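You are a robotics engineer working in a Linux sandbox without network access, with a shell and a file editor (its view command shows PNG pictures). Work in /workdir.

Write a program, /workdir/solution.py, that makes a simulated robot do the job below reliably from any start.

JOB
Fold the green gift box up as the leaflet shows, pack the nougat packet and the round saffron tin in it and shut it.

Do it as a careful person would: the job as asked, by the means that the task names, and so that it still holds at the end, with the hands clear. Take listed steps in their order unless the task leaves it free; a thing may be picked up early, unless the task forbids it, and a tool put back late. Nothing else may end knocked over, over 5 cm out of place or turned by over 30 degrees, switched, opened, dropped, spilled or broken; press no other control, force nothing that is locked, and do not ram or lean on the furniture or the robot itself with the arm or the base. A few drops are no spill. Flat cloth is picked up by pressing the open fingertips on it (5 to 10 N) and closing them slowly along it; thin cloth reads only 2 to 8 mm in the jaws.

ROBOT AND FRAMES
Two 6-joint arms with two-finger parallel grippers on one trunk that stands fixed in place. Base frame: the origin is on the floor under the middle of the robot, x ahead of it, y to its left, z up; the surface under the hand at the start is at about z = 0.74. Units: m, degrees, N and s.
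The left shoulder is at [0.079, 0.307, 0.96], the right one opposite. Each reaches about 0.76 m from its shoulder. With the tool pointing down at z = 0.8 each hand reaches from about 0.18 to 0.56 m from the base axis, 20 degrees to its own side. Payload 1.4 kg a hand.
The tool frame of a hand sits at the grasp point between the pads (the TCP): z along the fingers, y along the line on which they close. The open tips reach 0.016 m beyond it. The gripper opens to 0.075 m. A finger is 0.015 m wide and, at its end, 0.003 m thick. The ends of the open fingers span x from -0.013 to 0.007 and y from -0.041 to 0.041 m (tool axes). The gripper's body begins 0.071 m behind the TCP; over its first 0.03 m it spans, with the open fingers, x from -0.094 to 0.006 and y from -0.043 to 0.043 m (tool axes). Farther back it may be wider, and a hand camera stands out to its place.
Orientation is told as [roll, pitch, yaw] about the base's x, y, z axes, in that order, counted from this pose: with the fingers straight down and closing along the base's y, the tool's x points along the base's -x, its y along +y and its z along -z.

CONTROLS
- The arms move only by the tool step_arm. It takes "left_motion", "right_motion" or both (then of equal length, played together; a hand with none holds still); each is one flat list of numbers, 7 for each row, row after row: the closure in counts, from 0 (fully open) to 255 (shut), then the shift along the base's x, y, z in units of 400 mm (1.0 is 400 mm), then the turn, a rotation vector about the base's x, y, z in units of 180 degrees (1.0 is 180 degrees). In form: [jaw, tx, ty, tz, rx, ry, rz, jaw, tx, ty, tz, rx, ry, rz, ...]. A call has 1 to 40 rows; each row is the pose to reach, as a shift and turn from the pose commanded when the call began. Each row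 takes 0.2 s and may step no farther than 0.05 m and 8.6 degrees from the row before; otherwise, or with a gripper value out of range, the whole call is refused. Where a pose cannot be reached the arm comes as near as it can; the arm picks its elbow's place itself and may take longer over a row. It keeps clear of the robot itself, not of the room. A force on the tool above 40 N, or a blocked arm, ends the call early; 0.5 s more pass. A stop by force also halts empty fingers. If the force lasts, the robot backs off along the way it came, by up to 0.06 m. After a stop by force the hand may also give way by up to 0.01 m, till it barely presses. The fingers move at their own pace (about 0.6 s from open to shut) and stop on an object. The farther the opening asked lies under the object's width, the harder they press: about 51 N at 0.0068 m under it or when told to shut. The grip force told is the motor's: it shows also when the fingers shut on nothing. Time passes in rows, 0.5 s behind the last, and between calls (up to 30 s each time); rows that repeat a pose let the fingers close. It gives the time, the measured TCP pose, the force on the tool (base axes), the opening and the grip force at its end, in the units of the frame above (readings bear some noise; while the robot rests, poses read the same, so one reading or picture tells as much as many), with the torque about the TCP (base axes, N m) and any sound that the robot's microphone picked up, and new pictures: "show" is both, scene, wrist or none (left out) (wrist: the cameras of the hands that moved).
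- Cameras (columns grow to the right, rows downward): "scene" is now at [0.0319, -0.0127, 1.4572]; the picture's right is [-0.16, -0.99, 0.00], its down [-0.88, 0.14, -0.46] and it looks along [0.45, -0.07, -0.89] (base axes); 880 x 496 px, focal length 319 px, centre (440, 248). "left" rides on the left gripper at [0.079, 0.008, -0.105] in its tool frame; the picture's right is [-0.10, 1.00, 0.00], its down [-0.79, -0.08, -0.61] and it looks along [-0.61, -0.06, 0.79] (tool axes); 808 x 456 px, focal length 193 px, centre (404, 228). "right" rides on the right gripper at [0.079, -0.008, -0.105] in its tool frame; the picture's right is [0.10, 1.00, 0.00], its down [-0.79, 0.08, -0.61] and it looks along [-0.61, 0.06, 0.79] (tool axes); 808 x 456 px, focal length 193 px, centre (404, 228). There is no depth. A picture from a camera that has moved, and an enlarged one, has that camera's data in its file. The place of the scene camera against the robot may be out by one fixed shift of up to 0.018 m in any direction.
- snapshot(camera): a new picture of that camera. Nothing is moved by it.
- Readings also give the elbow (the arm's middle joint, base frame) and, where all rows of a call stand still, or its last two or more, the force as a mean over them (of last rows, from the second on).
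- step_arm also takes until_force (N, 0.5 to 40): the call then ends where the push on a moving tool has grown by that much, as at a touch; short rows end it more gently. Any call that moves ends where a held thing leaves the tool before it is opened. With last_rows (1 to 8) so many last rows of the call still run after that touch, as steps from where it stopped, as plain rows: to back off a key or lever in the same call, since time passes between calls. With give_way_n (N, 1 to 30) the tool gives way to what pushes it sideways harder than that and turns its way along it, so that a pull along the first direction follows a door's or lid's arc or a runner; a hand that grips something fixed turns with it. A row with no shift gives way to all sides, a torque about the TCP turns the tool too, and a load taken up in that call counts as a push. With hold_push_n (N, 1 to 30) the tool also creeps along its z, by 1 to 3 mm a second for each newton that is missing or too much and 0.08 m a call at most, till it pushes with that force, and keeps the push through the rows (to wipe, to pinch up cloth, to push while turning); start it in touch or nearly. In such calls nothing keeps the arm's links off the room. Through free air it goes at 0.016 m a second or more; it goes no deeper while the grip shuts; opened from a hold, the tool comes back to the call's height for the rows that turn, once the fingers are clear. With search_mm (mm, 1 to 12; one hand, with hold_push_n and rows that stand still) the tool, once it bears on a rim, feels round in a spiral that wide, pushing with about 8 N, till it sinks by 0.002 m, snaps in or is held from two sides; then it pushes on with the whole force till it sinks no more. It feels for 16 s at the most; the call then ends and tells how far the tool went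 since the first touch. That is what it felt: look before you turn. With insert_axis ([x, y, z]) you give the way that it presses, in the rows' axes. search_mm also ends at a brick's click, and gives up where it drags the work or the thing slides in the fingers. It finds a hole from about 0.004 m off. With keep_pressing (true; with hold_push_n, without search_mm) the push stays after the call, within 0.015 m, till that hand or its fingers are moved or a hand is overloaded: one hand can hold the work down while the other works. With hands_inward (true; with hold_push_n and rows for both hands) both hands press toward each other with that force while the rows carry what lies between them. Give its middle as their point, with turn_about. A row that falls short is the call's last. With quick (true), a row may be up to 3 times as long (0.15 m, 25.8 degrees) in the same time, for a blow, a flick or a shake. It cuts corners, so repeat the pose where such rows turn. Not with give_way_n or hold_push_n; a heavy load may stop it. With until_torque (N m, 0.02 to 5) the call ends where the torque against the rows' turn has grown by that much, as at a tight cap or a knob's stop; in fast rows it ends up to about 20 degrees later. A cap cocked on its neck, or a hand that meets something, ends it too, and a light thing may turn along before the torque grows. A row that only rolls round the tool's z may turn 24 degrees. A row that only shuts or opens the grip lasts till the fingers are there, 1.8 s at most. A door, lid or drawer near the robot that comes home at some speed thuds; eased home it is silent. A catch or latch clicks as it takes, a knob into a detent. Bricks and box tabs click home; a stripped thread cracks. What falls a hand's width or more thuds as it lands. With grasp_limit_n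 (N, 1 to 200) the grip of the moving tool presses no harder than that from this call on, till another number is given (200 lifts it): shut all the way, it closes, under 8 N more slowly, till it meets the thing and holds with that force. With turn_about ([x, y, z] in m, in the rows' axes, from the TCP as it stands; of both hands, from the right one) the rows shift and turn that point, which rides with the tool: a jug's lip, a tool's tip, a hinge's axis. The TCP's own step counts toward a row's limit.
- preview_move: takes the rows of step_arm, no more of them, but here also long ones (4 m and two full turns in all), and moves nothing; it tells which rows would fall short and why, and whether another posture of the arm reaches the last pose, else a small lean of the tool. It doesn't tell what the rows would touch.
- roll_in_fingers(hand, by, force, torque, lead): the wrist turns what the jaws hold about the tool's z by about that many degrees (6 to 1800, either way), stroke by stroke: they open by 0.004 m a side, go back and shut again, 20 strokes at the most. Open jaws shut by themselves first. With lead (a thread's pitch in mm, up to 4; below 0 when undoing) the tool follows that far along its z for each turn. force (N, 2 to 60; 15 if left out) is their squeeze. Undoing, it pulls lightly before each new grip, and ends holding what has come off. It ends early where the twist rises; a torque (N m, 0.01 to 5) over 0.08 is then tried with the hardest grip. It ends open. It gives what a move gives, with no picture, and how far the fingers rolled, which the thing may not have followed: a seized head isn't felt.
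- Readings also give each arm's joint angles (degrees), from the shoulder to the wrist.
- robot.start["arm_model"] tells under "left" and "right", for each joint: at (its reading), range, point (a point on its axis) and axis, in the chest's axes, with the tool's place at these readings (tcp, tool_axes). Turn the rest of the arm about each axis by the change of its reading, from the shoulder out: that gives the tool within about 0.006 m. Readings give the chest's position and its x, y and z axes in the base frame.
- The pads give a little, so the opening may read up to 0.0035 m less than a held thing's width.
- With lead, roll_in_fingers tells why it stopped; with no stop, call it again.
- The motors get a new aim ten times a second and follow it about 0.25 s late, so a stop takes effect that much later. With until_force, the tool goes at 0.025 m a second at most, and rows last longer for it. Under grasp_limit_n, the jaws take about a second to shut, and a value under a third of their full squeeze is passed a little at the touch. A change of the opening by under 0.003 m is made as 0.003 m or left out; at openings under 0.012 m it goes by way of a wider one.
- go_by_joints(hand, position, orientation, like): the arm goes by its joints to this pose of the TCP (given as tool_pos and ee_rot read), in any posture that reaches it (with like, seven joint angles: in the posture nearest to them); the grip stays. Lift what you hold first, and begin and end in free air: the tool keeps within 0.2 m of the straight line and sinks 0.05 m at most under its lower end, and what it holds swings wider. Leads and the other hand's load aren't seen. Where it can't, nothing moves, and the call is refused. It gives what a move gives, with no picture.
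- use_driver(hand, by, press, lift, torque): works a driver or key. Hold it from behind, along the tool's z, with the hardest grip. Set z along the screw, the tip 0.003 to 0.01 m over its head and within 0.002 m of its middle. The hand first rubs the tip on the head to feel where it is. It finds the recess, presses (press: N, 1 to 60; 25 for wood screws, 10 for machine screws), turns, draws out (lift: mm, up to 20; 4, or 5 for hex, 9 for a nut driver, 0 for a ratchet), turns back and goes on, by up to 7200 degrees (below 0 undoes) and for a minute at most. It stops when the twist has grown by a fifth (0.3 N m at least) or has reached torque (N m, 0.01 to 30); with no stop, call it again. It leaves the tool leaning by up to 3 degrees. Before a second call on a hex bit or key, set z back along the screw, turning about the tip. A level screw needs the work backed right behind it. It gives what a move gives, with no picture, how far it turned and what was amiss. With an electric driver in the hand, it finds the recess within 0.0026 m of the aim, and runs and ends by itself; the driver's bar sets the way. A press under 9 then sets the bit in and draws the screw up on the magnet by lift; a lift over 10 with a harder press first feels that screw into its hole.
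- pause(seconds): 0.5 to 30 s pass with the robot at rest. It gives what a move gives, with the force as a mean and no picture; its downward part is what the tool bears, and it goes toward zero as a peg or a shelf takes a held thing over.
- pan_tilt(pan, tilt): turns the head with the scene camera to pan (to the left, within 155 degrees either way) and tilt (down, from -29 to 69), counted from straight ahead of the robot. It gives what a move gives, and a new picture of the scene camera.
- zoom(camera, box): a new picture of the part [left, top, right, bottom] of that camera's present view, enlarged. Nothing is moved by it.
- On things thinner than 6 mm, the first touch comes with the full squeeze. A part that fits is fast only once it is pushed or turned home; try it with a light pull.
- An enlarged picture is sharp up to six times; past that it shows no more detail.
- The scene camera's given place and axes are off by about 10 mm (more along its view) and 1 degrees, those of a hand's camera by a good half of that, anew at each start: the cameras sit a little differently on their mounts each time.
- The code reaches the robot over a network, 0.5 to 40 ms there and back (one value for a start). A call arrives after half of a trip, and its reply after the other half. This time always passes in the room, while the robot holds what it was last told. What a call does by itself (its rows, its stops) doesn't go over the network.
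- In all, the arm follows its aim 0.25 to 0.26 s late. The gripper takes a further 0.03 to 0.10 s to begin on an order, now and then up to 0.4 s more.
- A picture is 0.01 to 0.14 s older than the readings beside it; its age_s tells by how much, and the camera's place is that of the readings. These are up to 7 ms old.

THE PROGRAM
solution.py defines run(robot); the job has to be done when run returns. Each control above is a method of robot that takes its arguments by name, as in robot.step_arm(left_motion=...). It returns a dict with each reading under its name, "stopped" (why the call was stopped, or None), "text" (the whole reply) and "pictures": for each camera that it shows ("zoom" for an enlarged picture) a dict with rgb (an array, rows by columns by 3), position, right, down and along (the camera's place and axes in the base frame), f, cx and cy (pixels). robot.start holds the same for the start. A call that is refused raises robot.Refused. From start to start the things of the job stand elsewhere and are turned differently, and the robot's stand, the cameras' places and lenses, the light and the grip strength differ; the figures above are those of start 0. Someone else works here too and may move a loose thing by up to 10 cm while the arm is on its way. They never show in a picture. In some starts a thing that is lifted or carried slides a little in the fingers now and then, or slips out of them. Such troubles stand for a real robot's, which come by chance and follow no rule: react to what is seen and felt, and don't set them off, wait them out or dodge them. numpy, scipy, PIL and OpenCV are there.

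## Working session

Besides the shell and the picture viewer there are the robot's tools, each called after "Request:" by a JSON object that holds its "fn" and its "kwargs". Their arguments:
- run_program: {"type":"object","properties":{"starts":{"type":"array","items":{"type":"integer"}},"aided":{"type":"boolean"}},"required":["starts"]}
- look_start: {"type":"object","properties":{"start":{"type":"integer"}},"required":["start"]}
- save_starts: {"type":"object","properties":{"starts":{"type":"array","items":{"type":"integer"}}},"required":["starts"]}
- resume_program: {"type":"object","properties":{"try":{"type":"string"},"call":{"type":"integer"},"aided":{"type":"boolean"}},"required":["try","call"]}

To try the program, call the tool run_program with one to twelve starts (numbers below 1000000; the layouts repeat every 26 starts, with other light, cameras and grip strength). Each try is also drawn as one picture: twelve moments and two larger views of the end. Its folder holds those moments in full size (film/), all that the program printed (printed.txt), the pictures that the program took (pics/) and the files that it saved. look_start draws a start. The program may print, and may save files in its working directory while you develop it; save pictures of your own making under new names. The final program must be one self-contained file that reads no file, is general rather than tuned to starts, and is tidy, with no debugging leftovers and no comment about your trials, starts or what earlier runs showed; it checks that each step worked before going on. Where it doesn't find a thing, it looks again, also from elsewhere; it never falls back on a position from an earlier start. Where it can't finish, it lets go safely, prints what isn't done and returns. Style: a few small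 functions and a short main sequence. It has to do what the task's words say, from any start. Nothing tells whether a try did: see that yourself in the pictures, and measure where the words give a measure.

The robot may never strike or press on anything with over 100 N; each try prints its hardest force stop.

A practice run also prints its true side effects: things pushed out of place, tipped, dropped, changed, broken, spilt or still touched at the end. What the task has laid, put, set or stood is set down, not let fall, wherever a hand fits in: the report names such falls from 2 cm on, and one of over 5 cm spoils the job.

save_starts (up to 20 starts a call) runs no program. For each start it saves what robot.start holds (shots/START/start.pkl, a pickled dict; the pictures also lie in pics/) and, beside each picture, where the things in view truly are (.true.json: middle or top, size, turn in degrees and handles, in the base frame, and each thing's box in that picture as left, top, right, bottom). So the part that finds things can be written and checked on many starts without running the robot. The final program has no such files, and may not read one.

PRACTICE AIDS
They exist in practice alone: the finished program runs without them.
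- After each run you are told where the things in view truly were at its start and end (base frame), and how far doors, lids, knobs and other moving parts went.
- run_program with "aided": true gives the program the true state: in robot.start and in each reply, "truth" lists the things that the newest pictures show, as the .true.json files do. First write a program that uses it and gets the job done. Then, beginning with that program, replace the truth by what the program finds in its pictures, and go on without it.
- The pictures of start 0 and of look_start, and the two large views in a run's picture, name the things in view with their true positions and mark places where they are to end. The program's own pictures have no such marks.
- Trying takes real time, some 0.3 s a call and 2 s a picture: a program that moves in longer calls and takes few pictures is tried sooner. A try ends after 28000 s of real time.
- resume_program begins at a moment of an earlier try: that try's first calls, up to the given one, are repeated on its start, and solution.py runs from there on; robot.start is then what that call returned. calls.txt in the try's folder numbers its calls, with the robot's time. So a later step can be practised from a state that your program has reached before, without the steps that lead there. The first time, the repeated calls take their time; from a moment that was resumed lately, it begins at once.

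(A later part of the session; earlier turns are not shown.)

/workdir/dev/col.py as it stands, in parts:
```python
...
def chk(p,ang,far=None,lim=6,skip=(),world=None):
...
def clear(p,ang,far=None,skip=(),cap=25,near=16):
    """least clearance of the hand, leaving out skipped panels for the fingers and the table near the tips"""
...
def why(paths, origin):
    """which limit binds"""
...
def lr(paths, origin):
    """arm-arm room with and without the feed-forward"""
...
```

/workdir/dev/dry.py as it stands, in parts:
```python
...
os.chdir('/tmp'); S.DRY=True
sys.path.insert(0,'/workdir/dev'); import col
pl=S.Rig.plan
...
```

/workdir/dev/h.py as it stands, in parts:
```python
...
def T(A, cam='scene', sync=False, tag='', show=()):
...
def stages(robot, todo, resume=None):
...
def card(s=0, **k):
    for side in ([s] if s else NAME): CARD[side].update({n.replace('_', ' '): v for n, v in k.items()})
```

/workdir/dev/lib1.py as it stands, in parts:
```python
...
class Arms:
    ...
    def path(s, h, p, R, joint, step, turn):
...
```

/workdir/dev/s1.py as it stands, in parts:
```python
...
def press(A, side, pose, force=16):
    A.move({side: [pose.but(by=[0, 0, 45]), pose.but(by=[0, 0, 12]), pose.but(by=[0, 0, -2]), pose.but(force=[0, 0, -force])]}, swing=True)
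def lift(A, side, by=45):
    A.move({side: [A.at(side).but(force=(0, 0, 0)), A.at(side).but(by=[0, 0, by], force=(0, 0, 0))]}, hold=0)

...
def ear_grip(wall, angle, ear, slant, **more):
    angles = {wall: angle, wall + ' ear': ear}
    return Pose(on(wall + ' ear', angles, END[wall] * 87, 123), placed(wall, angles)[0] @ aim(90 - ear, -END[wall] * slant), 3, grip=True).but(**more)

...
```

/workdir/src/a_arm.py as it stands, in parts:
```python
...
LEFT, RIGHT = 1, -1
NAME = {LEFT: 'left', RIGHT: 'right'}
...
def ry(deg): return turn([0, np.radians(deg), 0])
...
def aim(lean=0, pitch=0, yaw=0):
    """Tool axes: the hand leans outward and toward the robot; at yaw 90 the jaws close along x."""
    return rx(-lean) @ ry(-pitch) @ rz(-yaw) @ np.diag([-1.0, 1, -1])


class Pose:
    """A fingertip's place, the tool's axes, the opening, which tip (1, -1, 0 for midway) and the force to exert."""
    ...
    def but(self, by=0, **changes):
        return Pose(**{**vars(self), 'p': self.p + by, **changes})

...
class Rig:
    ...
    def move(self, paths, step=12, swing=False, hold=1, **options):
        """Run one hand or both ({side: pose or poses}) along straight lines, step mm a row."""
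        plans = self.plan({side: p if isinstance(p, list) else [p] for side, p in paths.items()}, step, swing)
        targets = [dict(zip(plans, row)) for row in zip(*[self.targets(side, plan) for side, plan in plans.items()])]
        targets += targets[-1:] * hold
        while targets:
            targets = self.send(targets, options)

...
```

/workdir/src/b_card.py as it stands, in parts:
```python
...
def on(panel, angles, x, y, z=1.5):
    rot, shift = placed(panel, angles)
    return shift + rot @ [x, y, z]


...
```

Request:
{"fn": "resume_program", "kwargs": {"try": "064_start0", "call": 61, "aided": true}}

```text
start 0: the program ran to its end; ended at 166 s after 20 calls; force stops 0; side effects: gift box is still touched; picture: runs/100_start0/film.png
truly, at the start (base frame, m): green gift box middle [0.345, 0.05, 0.741], turned -90.0 degrees; nougat packet middle [0.385, -0.315, 0.756], turned -75.0 degrees; green gift box inside top [0.349, 0.05, 0.743], turned -90.0 degrees; round saffron tin middle [0.296, -0.338, 0.756], turned -75.0 degrees; sweets board middle [0.339, -0.327, 0.744], turned -75.0 degrees; green gift box left inner wall middle [0.345, 0.238, 0.741], turned to 0.0 degrees (shut 90.0, open 0.0); green gift box left wall top middle [0.345, 0.206, 0.741], turned to 0.0 degrees (shut 90.0, open 0.0); green gift box right inner wall middle [0.345, -0.138, 0.741], turned to 0.0 degrees (shut 90.0, open 0.0); green gift box left outer wall middle [0.345, 0.173, 0.741], turned to -0.0 degrees (shut 90.0, open 0.0); green gift box right wall top middle [0.345, -0.106, 0.741], turned to 0.0 degrees (shut 90.0, open 0.0); green gift box left front ear middle [0.26, 0.165, 0.741], turned to -0.0 degrees (shut 90.0, open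 0.0); green gift box right outer wall middle [0.345, -0.073, 0.741], turned to -0.0 degrees (shut 90.0, open 0.0); green gift box left back ear middle [0.43, 0.165, 0.741], turned to 0.0 degrees (shut 90.0, open 0.0); green gift box right back ear middle [0.43, -0.065, 0.741], turned to 0.0 degrees (shut 90.0, open 0.0); green gift box right front ear middle [0.26, -0.065, 0.741], turned to -0.0 degrees (shut 90.0, open 0.0); green gift box right lid wing middle [0.516, -0.054, 0.741], turned to 0.0 degrees (shut 90.0, open 0.0)
truly, at the end (base frame, m): green gift box middle [0.377, 0.135, 0.741], turned -87.0 degrees; nougat packet middle [0.385, -0.315, 0.756], turned -75.0 degrees; green gift box inside top [0.381, 0.135, 0.743], turned -87.0 degrees; green gift box right outer wall middle [0.384, 0.012, 0.742], turned to 0.0 degrees (shut 90.0, open 0.0); green gift box right wall top middle [0.386, -0.021, 0.742], turned to 1.2 degrees (shut 90.0, open 0.0); green gift box right back ear middle [0.454, 0.03, 0.77], turned to -40.8 degrees (shut 90.0, open 0.0); green gift box right front ear middle [0.299, 0.016, 0.742], turned to 0.0 degrees (shut 90.0, open 0.0); green gift box front wall middle [0.292, 0.13, 0.742], turned to 0.0 degrees (shut 90.0, open 0.0); green gift box back wall middle [0.432, 0.138, 0.771], turned to 92.9 degrees (shut 90.0, open 0.0); green gift box right inner wall middle [0.387, -0.053, 0.743], turned to 0.8 degrees (shut 90.0, open 0.0); green gift box right lid wing middle [0.452, 0.035, 0.854], turned to -3.2 degrees (shut 90.0, open 0.0); green gift box lid middle [0.445, 0.138, 0.853], turned to -18.0 degrees (shut 90.0, open 0.0); green gift box left front ear middle [0.287, 0.245, 0.742], turned to 1.3 degrees (shut 90.0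, open 0.0); green gift box left outer wall middle [0.371, 0.258, 0.741], turned to -0.0 degrees (shut 90.0, open 0.0); green gift box left back ear middle [0.443, 0.247, 0.77], turned to -40.8 degrees (shut 90.0, open 0.0); green gift box left lid wing middle [0.44, 0.242, 0.854], turned to 0.0 degrees (shut 90.0, open 0.0)
truly, parts that move: green gift box left inner wall turns from 90 (shut) to 0 (open) degrees: 0 at the start, 0 to 0 on the way, 0 at the end; green gift box left wall top turns from 90 (shut) to 0 (open) degrees: 0 at the start, 0 to 0.5 on the way, 0.5 at the end; green gift box right inner wall turns from 90 (shut) to 0 (open) degrees: 0 at the start, 0 to 0.8 on the way, 0.8 at the end; green gift box left outer wall turns from 90 (shut) to 0 (open) degrees: -0 at the start, -0 to -0 on the way, -0 at the end; green gift box right wall top turns from 90 (shut) to 0 (open) degrees: 0 at the start, 0 to 1.2 on the way, 1.2 at the end; green gift box left front ear turns from 90 (shut) to 0 (open) degrees: -0 at the start, -0 to 1.3 on the way, 1.3 at the end; green gift box right outer wall turns from 90 (shut) to 0 (open) degrees: -0 at the start, -0 to -0 on the way, 0 at the end; green gift box left back ear turns from 90 (shut) to 0 (open) degrees: 0 at the start, -40.8 to 0 on the way, -40.8 at the end
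T62  LBE=-41 LFE=1 RBE=-41 RLW=-3 | l(-2,-1,0) w0 r(-1,1,0) w60
T65  BW=94 L=-18 box (1,2,0) 0 tilt 0 | l(-1,1,1) w30 r(-3,3,-2) w48
T68   | l(-7,5,1) w30 r(-3,3,-2) w48
T70   | l(-6,4,2) w31 r(-3,3,-2) w48
T72  box (2,0,0) -1 tilt 0 | l(41,-13,17) w30 r(-2,4,-2) w48
T74  box (2,0,0) -1 tilt 0 | l(44,-9,20) w30 r(-2,4,-2) w48
T76  box (2,0,0) -1 tilt 0 | l(35,-8,18) w30 r(-2,4,-2) w48
T78  box (2,0,0) -1 tilt 0 | l(24,-6,14) w30 r(-2,4,-2) w48
T81  box (2,0,0) -1 tilt 0 | l(1,0,0) w30 r(-2,4,-2) w48
== front ends at call 81
```

```bash
cd /workdir && cat > dev/crop.py <<'E'
import sys
from PIL import Image, ImageDraw
# crop.py out cols scale l t r b files...
out,cols,k=sys.argv[1],int(sys.argv[2]),float(sys.argv[3]); box=list(map(int,sys.argv[4:8])); fs=sys.argv[8:]
w,h=int((box[2]-box[0])*k),int((box[3]-box[1])*k); W=Image.new('RGB',(cols*w,-(-len(fs)//cols)*h))
for i,f in enumerate(fs):
    im=Image.open(f).convert('RGB').crop(box).resize((w,h),Image.LANCZOS).point(lambda v:255*(v/255)**0.7); ImageDraw.Draw(im).text((2,0),f.split('/')[-1][:-4],fill='yellow'); W.paste(im,(i%cols*w,i//cols*h))
W.save(out)
E
python3 dev/crop.py pics/a.png 3 2.2 300 140 520 290 $(ls runs/100_start0/pics/*_left.png | grep -v /000_ | head -3)
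```

```text
(no output)
```

View /workdir/pics/a.png

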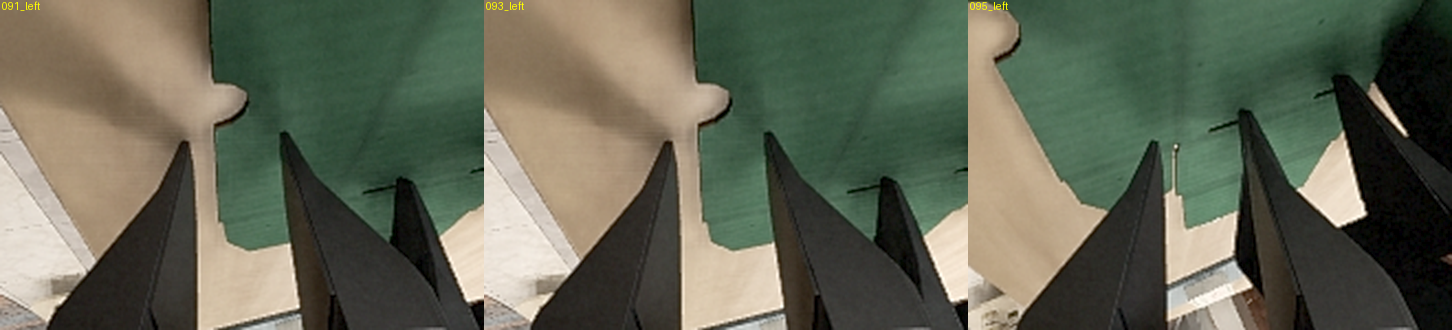

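```bash
cd /workdir && cat > /tmp/q.py <<'E'
import sys; sys.path.insert(0,'/workdir/dev')
from col import *
def span(angle,y,lean,yaw):
    rear=np.array([-48,y,3.]); edge=on('front',{'front':angle},-116,y); d=edge-rear
    pitch=-np.degrees(np.arctan2(d[2],-d[0]))
    return Pose(rear,ry(-pitch)@aim(lean,0,yaw),np.linalg.norm(d)-2,np.sign(yaw),[0,0,-18])
ang={'back':92,'lid':-18,'back ear':-41}
for s in (LEFT,RIGHT):
 for yaw in (90,-90):
  for lean in (0,12):
    print(NAME[s],yaw,lean,[why({s:span(a,25,lean,yaw)},(385,y)) for y in (130,210) for a in (0,42)], chk(span(42,25,lean,yaw),{**ang,'front':42},skip=('floor','front'),lim=20))
E
python3 /tmp/q.py
```

```text
left 90 0 ['l J3:49 j3=126 tr88', 'l J4:13 j3=83 tr121', 'l J3:38 j3=137 tr88', 'l J4:16 j3=93 tr121'] table/f+:2 lid/body:10 tuck/body:10
left 90 12 ['l J3:41 j3=134 tr88', 'l J4:18 j3=89 tr121', 'l J3:33 j3=142 tr88', 'l J4:18 j3=96 tr121'] table/f+:1 lid/body:9 tuck/body:8
left -90 0 ['l J6:5 j3=138 tr88', 'l J6:15 j3=94 tr121', 'l J6:23 j3=143 tr88', 'l J4:18 j3=98 tr121'] table/f-:2 lid/body:10 tuck/body:10 wing/body:13
left -90 12 ['l J6:13 j3=143 tr88', 'l J6:19 j3=100 tr120', 'l J3:32 j3=143 tr88', 'l J4:20 j3=101 tr120'] table/f-:1 wing/body:15
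right 90 0 ['r J4:26 j3=50 tr88', 'r out', 'r out', 'r out'] table/f+:2 lid/body:10 tuck/body:10
right 90 12 ['r J4:49 j3=75 tr88', 'r out', 'r J3:23 j3=25 tr75', 'r out'] table/f+:1 lid/body:9 tuck/body:8
right -90 0 ['r out', 'r out', 'r out', 'r out'] table/f-:2 lid/body:10 tuck/body:10 wing/body:13
right -90 12 ['r out', 'r out', 'r out', 'r out'] table/f-:1 wing/body:15
```

```bash
cd /workdir && cat > dev/x1.py <<'E'
def span(angle, **more):
    """One tip on the floor just inside the front crease, the other against the front wall's edge."""
    rear = np.array([-48, 26, 3.0])
    reach = on('front', {'front': angle}, -116, 26) - rear
    axes = ry(np.degrees(np.arctan2(reach[2], -reach[0])) + 1) @ aim(6, 0, 90)
    return Pose(rear, axes, np.linalg.norm(reach) - 2, 1, [0, 0, -16], True).but(**more)

def front(A, s=LEFT):
    card(back=88, lid=-18, back_ear=-41); T(A, sync=True)
    press(A, s, span(0, gap=75, grip=False, force=(0, 0, 0)), 16); T(A, s)
    A.move({s: span(0)}, hold=5, grasp_limit_n=12); T(A, s)
    for part in ((6, 12), (18, 25), (32, 40)):
        A.move({s: [span(a) for a in part]}, step=6); T(A, s)
    A.move({s: span(20)}, step=6, hold=0)
    A.move({s: span(20, grip=False, gap=75)}, hold=3)
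    lift(A, s); T(A, s); card(front=20)

def run(robot):
    stages(robot, [front], ('064_start0', 'back'))
E
./b.sh src/a_arm.py src/b_card.py dev/h.py dev/s1.py dev/s2.py dev/s3.py dev/x1.py; python3 dev/dry.py 130 210
```

```text
[385, 130.0, 740.0]
ok
[385, 210.0, 740.0]
ok
```

Request:
{"fn": "resume_program", "kwargs": {"try": "064_start0", "call": 61, "aided": true}}

```text
start 0: the program ran to its end; ended at 161 s after 15 calls; force stops 0; side effects: none; picture: runs/101_start0/film.png
truly, at the start (base frame, m): green gift box middle [0.345, 0.05, 0.741], turned -90.0 degrees; nougat packet middle [0.385, -0.315, 0.756], turned -75.0 degrees; green gift box inside top [0.349, 0.05, 0.743], turned -90.0 degrees; round saffron tin middle [0.296, -0.338, 0.756], turned -75.0 degrees; sweets board middle [0.339, -0.327, 0.744], turned -75.0 degrees; green gift box left inner wall middle [0.345, 0.238, 0.741], turned to 0.0 degrees (shut 90.0, open 0.0); green gift box left wall top middle [0.345, 0.206, 0.741], turned to 0.0 degrees (shut 90.0, open 0.0); green gift box right inner wall middle [0.345, -0.138, 0.741], turned to 0.0 degrees (shut 90.0, open 0.0); green gift box left outer wall middle [0.345, 0.173, 0.741], turned to -0.0 degrees (shut 90.0, open 0.0); green gift box right wall top middle [0.345, -0.106, 0.741], turned to 0.0 degrees (shut 90.0, open 0.0); green gift box left front ear middle [0.26, 0.165, 0.741], turned to -0.0 degrees (shut 90.0, open 0.0); green gift box right outer wall middle [0.345, -0.073, 0.741], turned to -0.0 degrees (shut 90.0, open 0.0); green gift box left back ear middle [0.43, 0.165, 0.741], turned to 0.0 degrees (shut 90.0, open 0.0); green gift box right back ear middle [0.43, -0.065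, 0.741], turned to 0.0 degrees (shut 90.0, open 0.0); green gift box right front ear middle [0.26, -0.065, 0.741], turned to -0.0 degrees (shut 90.0, open 0.0); green gift box right lid wing middle [0.516, -0.054, 0.741], turned to 0.0 degrees (shut 90.0, open 0.0)
truly, at the end (base frame, m): green gift box middle [0.368, 0.131, 0.741], turned -86.0 degrees; nougat packet middle [0.385, -0.315, 0.756], turned -75.0 degrees; green gift box inside top [0.372, 0.131, 0.743], turned -86.0 degrees; round saffron tin middle [0.296, -0.338, 0.756], turned -75.0 degrees; green gift box front wall middle [0.282, 0.124, 0.742], turned to 1.3 degrees (shut 90.0, open 0.0); green gift box left front ear middle [0.275, 0.239, 0.743], turned to 1.3 degrees (shut 90.0, open 0.0); green gift box back wall middle [0.429, 0.135, 0.771], turned to 81.2 degrees (shut 90.0, open 0.0); green gift box left outer wall middle [0.359, 0.253, 0.742], turned to 0.3 degrees (shut 90.0, open 0.0); green gift box right front ear middle [0.292, 0.01, 0.742], turned to 0.0 degrees (shut 90.0, open 0.0); green gift box left wall top middle [0.356, 0.286, 0.742], turned to 0.5 degrees (shut 90.0, open 0.0); green gift box lid middle [0.461, 0.137, 0.847], turned to -21.4 degrees (shut 90.0, open 0.0); green gift box right outer wall middle [0.377, 0.008, 0.742], turned to 0.3 degrees (shut 90.0, open 0.0); green gift box left back ear middle [0.436, 0.245, 0.767], turned to -40.3 degrees (shut 90.0, open 0.0); green gift box left lid wing middle [0.454, 0.241, 0.848], turned to 0.0 degrees (shut 90.0, open 0.0); green gift box left inner wall middle [0.354, 0.318, 0.742], turned to 0.0 degrees (shut 90.0, open 0.0); green gift box right lid wing middle [0.47, 0.034, 0.847], turned to -3.2 degrees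 (shut 90.0, open 0.0)
truly, parts that move: green gift box left inner wall turns from 90 (shut) to 0 (open) degrees: 0 at the start, 0 to 0 on the way, 0 at the end; green gift box left wall top turns from 90 (shut) to 0 (open) degrees: 0 at the start, 0 to 0.5 on the way, 0.5 at the end; green gift box right inner wall turns from 90 (shut) to 0 (open) degrees: 0 at the start, 0 to 0.8 on the way, 0.8 at the end; green gift box left outer wall turns from 90 (shut) to 0 (open) degrees: -0 at the start, -0 to 0.3 on the way, 0.3 at the end; green gift box right wall top turns from 90 (shut) to 0 (open) degrees: 0 at the start, 0 to 1.2 on the way, 1.1 at the end; green gift box left front ear turns from 90 (shut) to 0 (open) degrees: -0 at the start, -0 to 1.3 on the way, 1.3 at the end; green gift box right outer wall turns from 90 (shut) to 0 (open) degrees: -0 at the start, -0 to 0.3 on the way, 0.3 at the end; green gift box left back ear turns from 90 (shut) to 0 (open) degrees: 0 at the start, -40.9 to 0 on the way, -40.3 at the end
T62  LBE=-41 LFE=1 RBE=-41 RLW=-3 | l(-2,-1,0) w0 r(-1,1,0) w60
T64  BW=94 L=-18 | l(-5,2,-2) w74 r(-1,1,1) w60
T66   | l(-4,2,-2) w63 r(-1,1,1) w60
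T68  box (-5,-2,0) 0 tilt 0 | l(10,-1,-5) w21 r(0,1,2) w60
T70  BW=89 box (-7,-2,0) 0 tilt 0 | l(16,-2,-11) w0 r(0,1,2) w60
T72  BW=72 FW=2 L=-30 box (-7,-2,2) 0 tilt 2 | l(14,-3,-17) w0 r(0,1,2) w60
T76  BW=81 L=-21 box (-6,-2,0) 0 tilt 0 | l(-1,-4,-1) w75 r(0,0,3) w60
== front ends at call 76
```

```bash
cd /workdir && cat > /tmp/q.py <<'E'
import sys; sys.path.insert(0,'/workdir/dev')
from col import *
def eg(a,e,slant): return ear_grip('front',a,e,slant)
base={'back':92,'lid':-18,'back ear':-41}
hold=Pose([10,60,3],aim(35,-2,90),48,force=[0,0,-20])
keys=((0,44),(25,42),(50,20),(70,0),(90,-15),(100,-15))
for slant in (15,25,35,45):
  print(slant,[int(clear(eg(a,e,slant),{**base,'front':a,'front ear':e},skip=('front ear',))) for a,e in keys])
  for y in (130,210):
    print('   ',y,[why({RIGHT:eg(a,e,slant)},(395,y))[2:] for a,e in keys],[lr({RIGHT:eg(a,e,slant),LEFT:hold},(395,y)) for a,e in keys])
E
python3 /tmp/q.py
```

```text
15 [25, 25, -25, -51, -37, -38]
    130 ['J3:35 j3=140 tr-12', 'J5:48 j3=121 tr42', 'J5:28 j3=125 tr79', 'out', 'out', 'out'] [132, 127, 146, -99, -99, -99]
    210 ['J3:48 j3=127 tr-12', 'J6:51 j3=110 tr42', 'J6:17 j3=117 tr79', 'out', 'out', 'out'] [129, 123, 141, -99, -99, -99]
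25 [25, 25, -8, -32, -19, -18]
    130 ['J3:28 j3=147 tr-28', 'J3:45 j3=130 tr20', 'J6:29 j3=132 tr65', 'out', 'out', 'out'] [132, 127, 145, -99, -99, -99]
    210 ['J3:42 j3=133 tr-28', 'J6:46 j3=118 tr20', 'J6:16 j3=123 tr65', 'out', 'out', 'out'] [130, 123, 141, -99, -99, -99]
35 [25, 25, 9, -12, -2, 2]
    130 ['J3:23 j3=152 tr-36', 'J3:38 j3=137 tr2', 'J6:25 j3=138 tr52', 'out', 'out', 'out'] [132, 126, 144, -99, -99, -99]
    210 ['J4:38 j3=137 tr-36', 'J6:42 j3=124 tr2', 'J6:15 j3=127 tr52', 'out', 'out', 'out'] [130, 123, 139, -99, -99, -99]
45 [14, 25, 25, 8, 16, 21]
    130 ['J4:15 j3=155 tr-36', 'J3:32 j3=143 tr-12', 'J6:22 j3=142 tr40', 'out', 'out', 'out'] [132, 126, 142, -99, -99, -99]
    210 ['J4:31 j3=138 tr-36', 'J6:38 j3=128 tr-12', 'J6:13 j3=130 tr40', 'out', 'out', 'out'] [130, 122, 138, -99, -99, -99]
```

```bash
cd /workdir && grep -n -A14 "^def get_under" runs/064_start0/solution.py; grep -n -A6 "^def frontear" runs/064_start0/solution.py; grep -n -A9 "^def crease\|^def ears_l" runs/060_start0/solution.py runs/066_start0/solution.py | cut -d: -f3- | cut -c1-220| head -40; cut -c1-130 runs/060_start0/printed.txt | tail -8;  cut -c1-130 runs/061_start0/printed.txt | head -32
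```

```text
413:def get_under(A, s, x, y, pitch, last_pitch, F=6, lean=7):
414-    tip = Pose([x, y + 8, 5 * sin(pitch)], aim(lean, pitch), 70, 1)
415-    edge = tip.but(by=[0, -7, 0])
416-    A.move({s: [tip.but(by=[0, 0, 30]), tip.but(by=[0, 0, 8])]}, swing=True, hold=0)
417-    A.move({s: [tip.but(by=[0, 0, -3]), tip.but(force=[0, 0, -2.5]), edge.but(force=[0, -2.5, -1.5]), edge.but(force=[0, -F, -2])]}, step=4)
418-    up = edge.but(by=[0, -3, 20], force=[0, -F, 0])
419-    flat = up.but(axes=aim(60, pitch), gap=40, force=[0, -F, -1])
420-    A.move({s: [edge.but(force=[0, -F, -1]), up]}, step=6, hold=0); T(A, s, tag='up')
421-    A.move({s: [flat, flat.but(by=[0, -8, -6], force=(0, 0, 0)), flat.but(by=[0, -10, -6], axes=aim(55, last_pitch), force=(0, 0, 0))]}, step=6, hold=0); T(A, s, sync=True)
422-
423-def ear_grip(wall, angle, ear, slant, **more):
424-    angles = {wall: angle, wall + ' ear': ear}
425-    return Pose(on(wall + ' ear', angles, END[wall] * 87, 123), placed(wall, angles)[0] @ aim(90 - ear, -END[wall] * slant), 3, grip=True).but(**more)
426-
427-def wall_grip(angle, **more):
485:def frontear(A, s=RIGHT):
486-    slide_to(A, 415, A.origin[1], Pose([-15, 0, 3], aim(0, 28), 70))
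487-    press(A, -s, Pose([-12, 50, 3], aim(30, 0, 90), 70), 20); T(A, sync=True)
488-    raise_by_ear(A, s, 'front', 45, 13, 8)
489-
490-def front(A, s=RIGHT):
491-    lift(A, -s, 70)
def crease(A, s=RIGHT):
runs/060_start0/solution.py-479-    press(A, -s, Pose([28, 68, 3], aim(35, 13, 90)), 18); T(A, sync=True)
 e}, -88, 130, aim(20, 0, 90), 1) for w, e in ((58, 50), (54, 20), (51, 0), (48, -22))]


runs/060_start0/solution.py-483-    start = front_push(50).but(by=[-10, 0, 0], force=(0, 0, 0))




--
def crease(A, s=RIGHT):
runs/066_start0/solution.py-505-    start = front_push(50).but(by=[-14, 0, 0], force=(0, 0, 0))





runs/066_start0/solution.py-511-

runs/066_start0/solution.py-513-    table = np.array(table, float)
--
def ears_l(A, s=LEFT):
runs/066_start0/solution.py-578-    card(front=80, back=78, lid=-18); card(RIGHT, front_ear=80, back_ear=80); card(LEFT, front_ear=-35, back_ear=-30)
runs/066_start0/solution.py-579-    lift(A, s, 70); park(A, LEFT, RIGHT)
runs/066_start0/solution.py-580-    press(A, -s, Pose([8,42,3],aim(38,0,90),54), 16); T(A, sync=True)
runs/066_start0/solution.py-581-    fold_ear(A, s, 'back'); fold_ear(A, s, 'front')
runs/066_start0/solution.py-582-

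runs/066_start0/solution.py-584-    lift(A, s, 70); park(A, LEFT, RIGHT); press(A, -s, HOLD2, 16); T(A, sync=True); flap_up(A, s); card(s, outer=29); lift(A, -s, 70); park(A, s)
runs/066_start0/solution.py-585-

T109  LBE=-29 RBE=-32 RFE=24 RLW=-4 box [-7.  4.  1.] 0.0 tilt 0 | l[-2. -1. -0.] w40 r[1. 1. 0.] w40
== front ends at call 109
T111  BW=86 FW=53 L=-18 LBE=-29 RBE=-32 RLW=-4 box [ 1. -1.  1.] 0.0 tilt 0 | l[-7.  1. -2.] w0 r[1. 1. 0.] w40
T113  BW=86 FW=37 LBE=-29 RFE=-4 box [-1.  0.  1.] 0.0 tilt 0 | l[-7.  1. -2.] w0 r[4. 2. 1.] w0
T115  BW=86 FW=40 LBE=-29 RFE=5 box [-1.  0.  1.] 0.0 tilt 0 | l[-7.  1. -2.] w0 r[ 1. -2. -1.] w0
T118  BW=86 FW=158 L=-18 LBE=-29 LFE=-64 RBE=-32 RFE=-64 box [10. -2.  1.] 5.0 tilt 0 | l[-5.  2. -2.] w0 r[ 5.  4. -7.] w0
T122  BW=86 FW=85 L=-18 LBE=-29 LFE=-37 RFE=-37 box [10. -2.  1.] 5.0 tilt 0 | l[ 1. -2. -0.] w0 r[-0. -1. -0.] w0
== crease ends at call 122
T124  BW=86 FW=85 L=-18 LBE=-29 LFE=-37 RFE=-37 box [0. 0. 1.] 0.0 tilt 0 | l[-9.  2. -2.] w0 r[-1.  0. -1.] w0
T127  BW=86 FW=85 LBE=-29 LFE=-37 RBE=-32 RFE=-37 box [0. 0. 1.] 0.0 tilt 0 | l[-8.  3. -2.] w0 r[ 12.  20. -22.] w0
T129  BW=86 FW=76 L=-18 LBE=-29 LFE=-37 RFE=-36 box [0. 0. 2.] 0.0 tilt 1 | l[-9.  3. -1.] w0 r[16.  6.  4.] w0
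T131  BW=86 FW=81 LBE=-29 LFE=-37 RBE=-32 RFE=-36 box [-1.  0.  1.] 0.0 tilt 0 | l[-8.  4. -2.] w0 r[ 13.  19. -23.] w0
T133  BW=86 FW=77 L=-18 LBE=-29 LFE=-37 RFE=-36 box [-1.  0.  2.] 0.0 tilt 1 | l[-8.  3. -1.] w0 r[16.  6.  4.] w0
T136  BW=86 FW=81 L=-18 LBE=-29 LFE=-37 RFE=-36 box [-1.  0.  1.] 0.0 tilt 0 | l[-1.  0. -0.] w0 r[ 2.  1. -1.] w0
== again ends at call 136
T140  BW=85 FW=80 L=-18 LBE=-29 LFE=-35 RFE=-35 RLW=-4 box [-2.  2.  1.] 5.0 tilt 0 | l[ 0. -4.  1.] w60 r[ 2.  1. -0.] w0
T144  BW=85 FW=80 L=-18 LBE=-29 LFE=-35 RFE=-35 RLW=-4 box [ 7. -3.  1.] 5.0 tilt 0 | l[-2. -3. -0.] w60 r[ 1.  2. -1.] w0
T148  BW=85 FW=80 L=-18 LBE=-29 LFE=-35 RFE=-35 RLW=-4 box [-4.  0.  1.] 5.0 tilt 0 | l[-1. -3.  0.] w60 r[ 1.  2. -1.] w0
T150  BW=85 FW=80 L=-18 LBE=-29 LFE=-35 RFE=-35 RLW=-4 box [0. 0. 1.] 0.0 tilt 0 | l[-7.  2.  0.] w60 r[ 1.  2. -1.] w0
T152  BW=79 FW=80 LBE=-29 LFE=-35 RBE=-30 RLW=-3 box [1. 0. 1.] 0.0 tilt 0 | l[-8.  2.  0.] w60 r[-1.  1. -2.] w0
T154  BW=85 FW=80 LBE=-29 LFE=-35 RBE=5 RLW=-3 box [1. 0. 1.] 0.0 tilt 0 | l[-8.  2.  0.] w60 r[-4.  2. -3.] w0
T156  BW=86 FW=80 LBE=-29 LFE=-35 RBE=75 RFE=-35 RLW=-3 box [1. 0. 1.] 0.0 tilt 0 | l[-9.  2.  0.] w60 r[-4. -1. -2.] w0
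T158  BW=79 FW=80 LBE=-29 LFE=-35 RBE=124 RFE=-35 RLW=-3 box [1. 0. 1.] 0.0 tilt 0 | l[-9.  2.  0.] w60 r[ 3. -2.  3.] w0
T160  BW=78 FW=80 L=-21 LBE=-29 LFE=-35 RBE=160 RLW=-3 box [1. 0. 1.] 0.0 tilt 0 | l[-9.  2.  0.] w60 r[ 6. -4.  6.] w0
T163  BW=78 FW=80 LBE=-29 LFE=-35 RBE=82 RFE=-35 box [1. 0. 1.] 0.0 tilt 0 | l[-9.  2.  0.] w60 r[2. 0. 0.] w0
T165  BW=78 FW=80 LBE=-29 LFE=-35 RBE=82 RFE=-35 box [0. 0. 1.] 0.0 tilt 0 | l[-8.  2. -0.] w60 r[-2.  0. -4.] w0
T167  BW=78 FW=82 LBE=-29 LFE=-35 RBE=82 box [-1.  0.  1.] 0.0 tilt 0 | l[-8.  2. -0.] w60 r[-3.  6. -4.] w0
T169  BW=78 FW=86 LBE=-29 LFE=-35 RBE=82 RFE=80 box [-1.  0.  1.] 0.0 tilt 0 | l[-9.  2. -0.] w60 r[-0. -1. -0.] w0
T171  BW=78 FW=80 LBE=-29 LFE=-35 RBE=82 RFE=118 box [-1.  0.  1.] 0.0 tilt 0 | l[-9.  2. -0.] w60 r[ 5. -8.  6.] w0
T173  BW=78 FW=80 LBE=-29 LFE=-35 RBE=82 RFE=151 box [-1.  0.  1.] 0.0 tilt 0 | l[-9.  2. -0.] w60 r[-3. -5.  1.] w0
T176  BW=78 FW=80 LBE=-29 LFE=-35 RBE=82 RFE=78 box [-1.  0.  1.] 0.0 tilt 0 | l[-9.  2. -0.] w60 r[ 1. -0. -1.] w0
== ears_r ends at call 176
```

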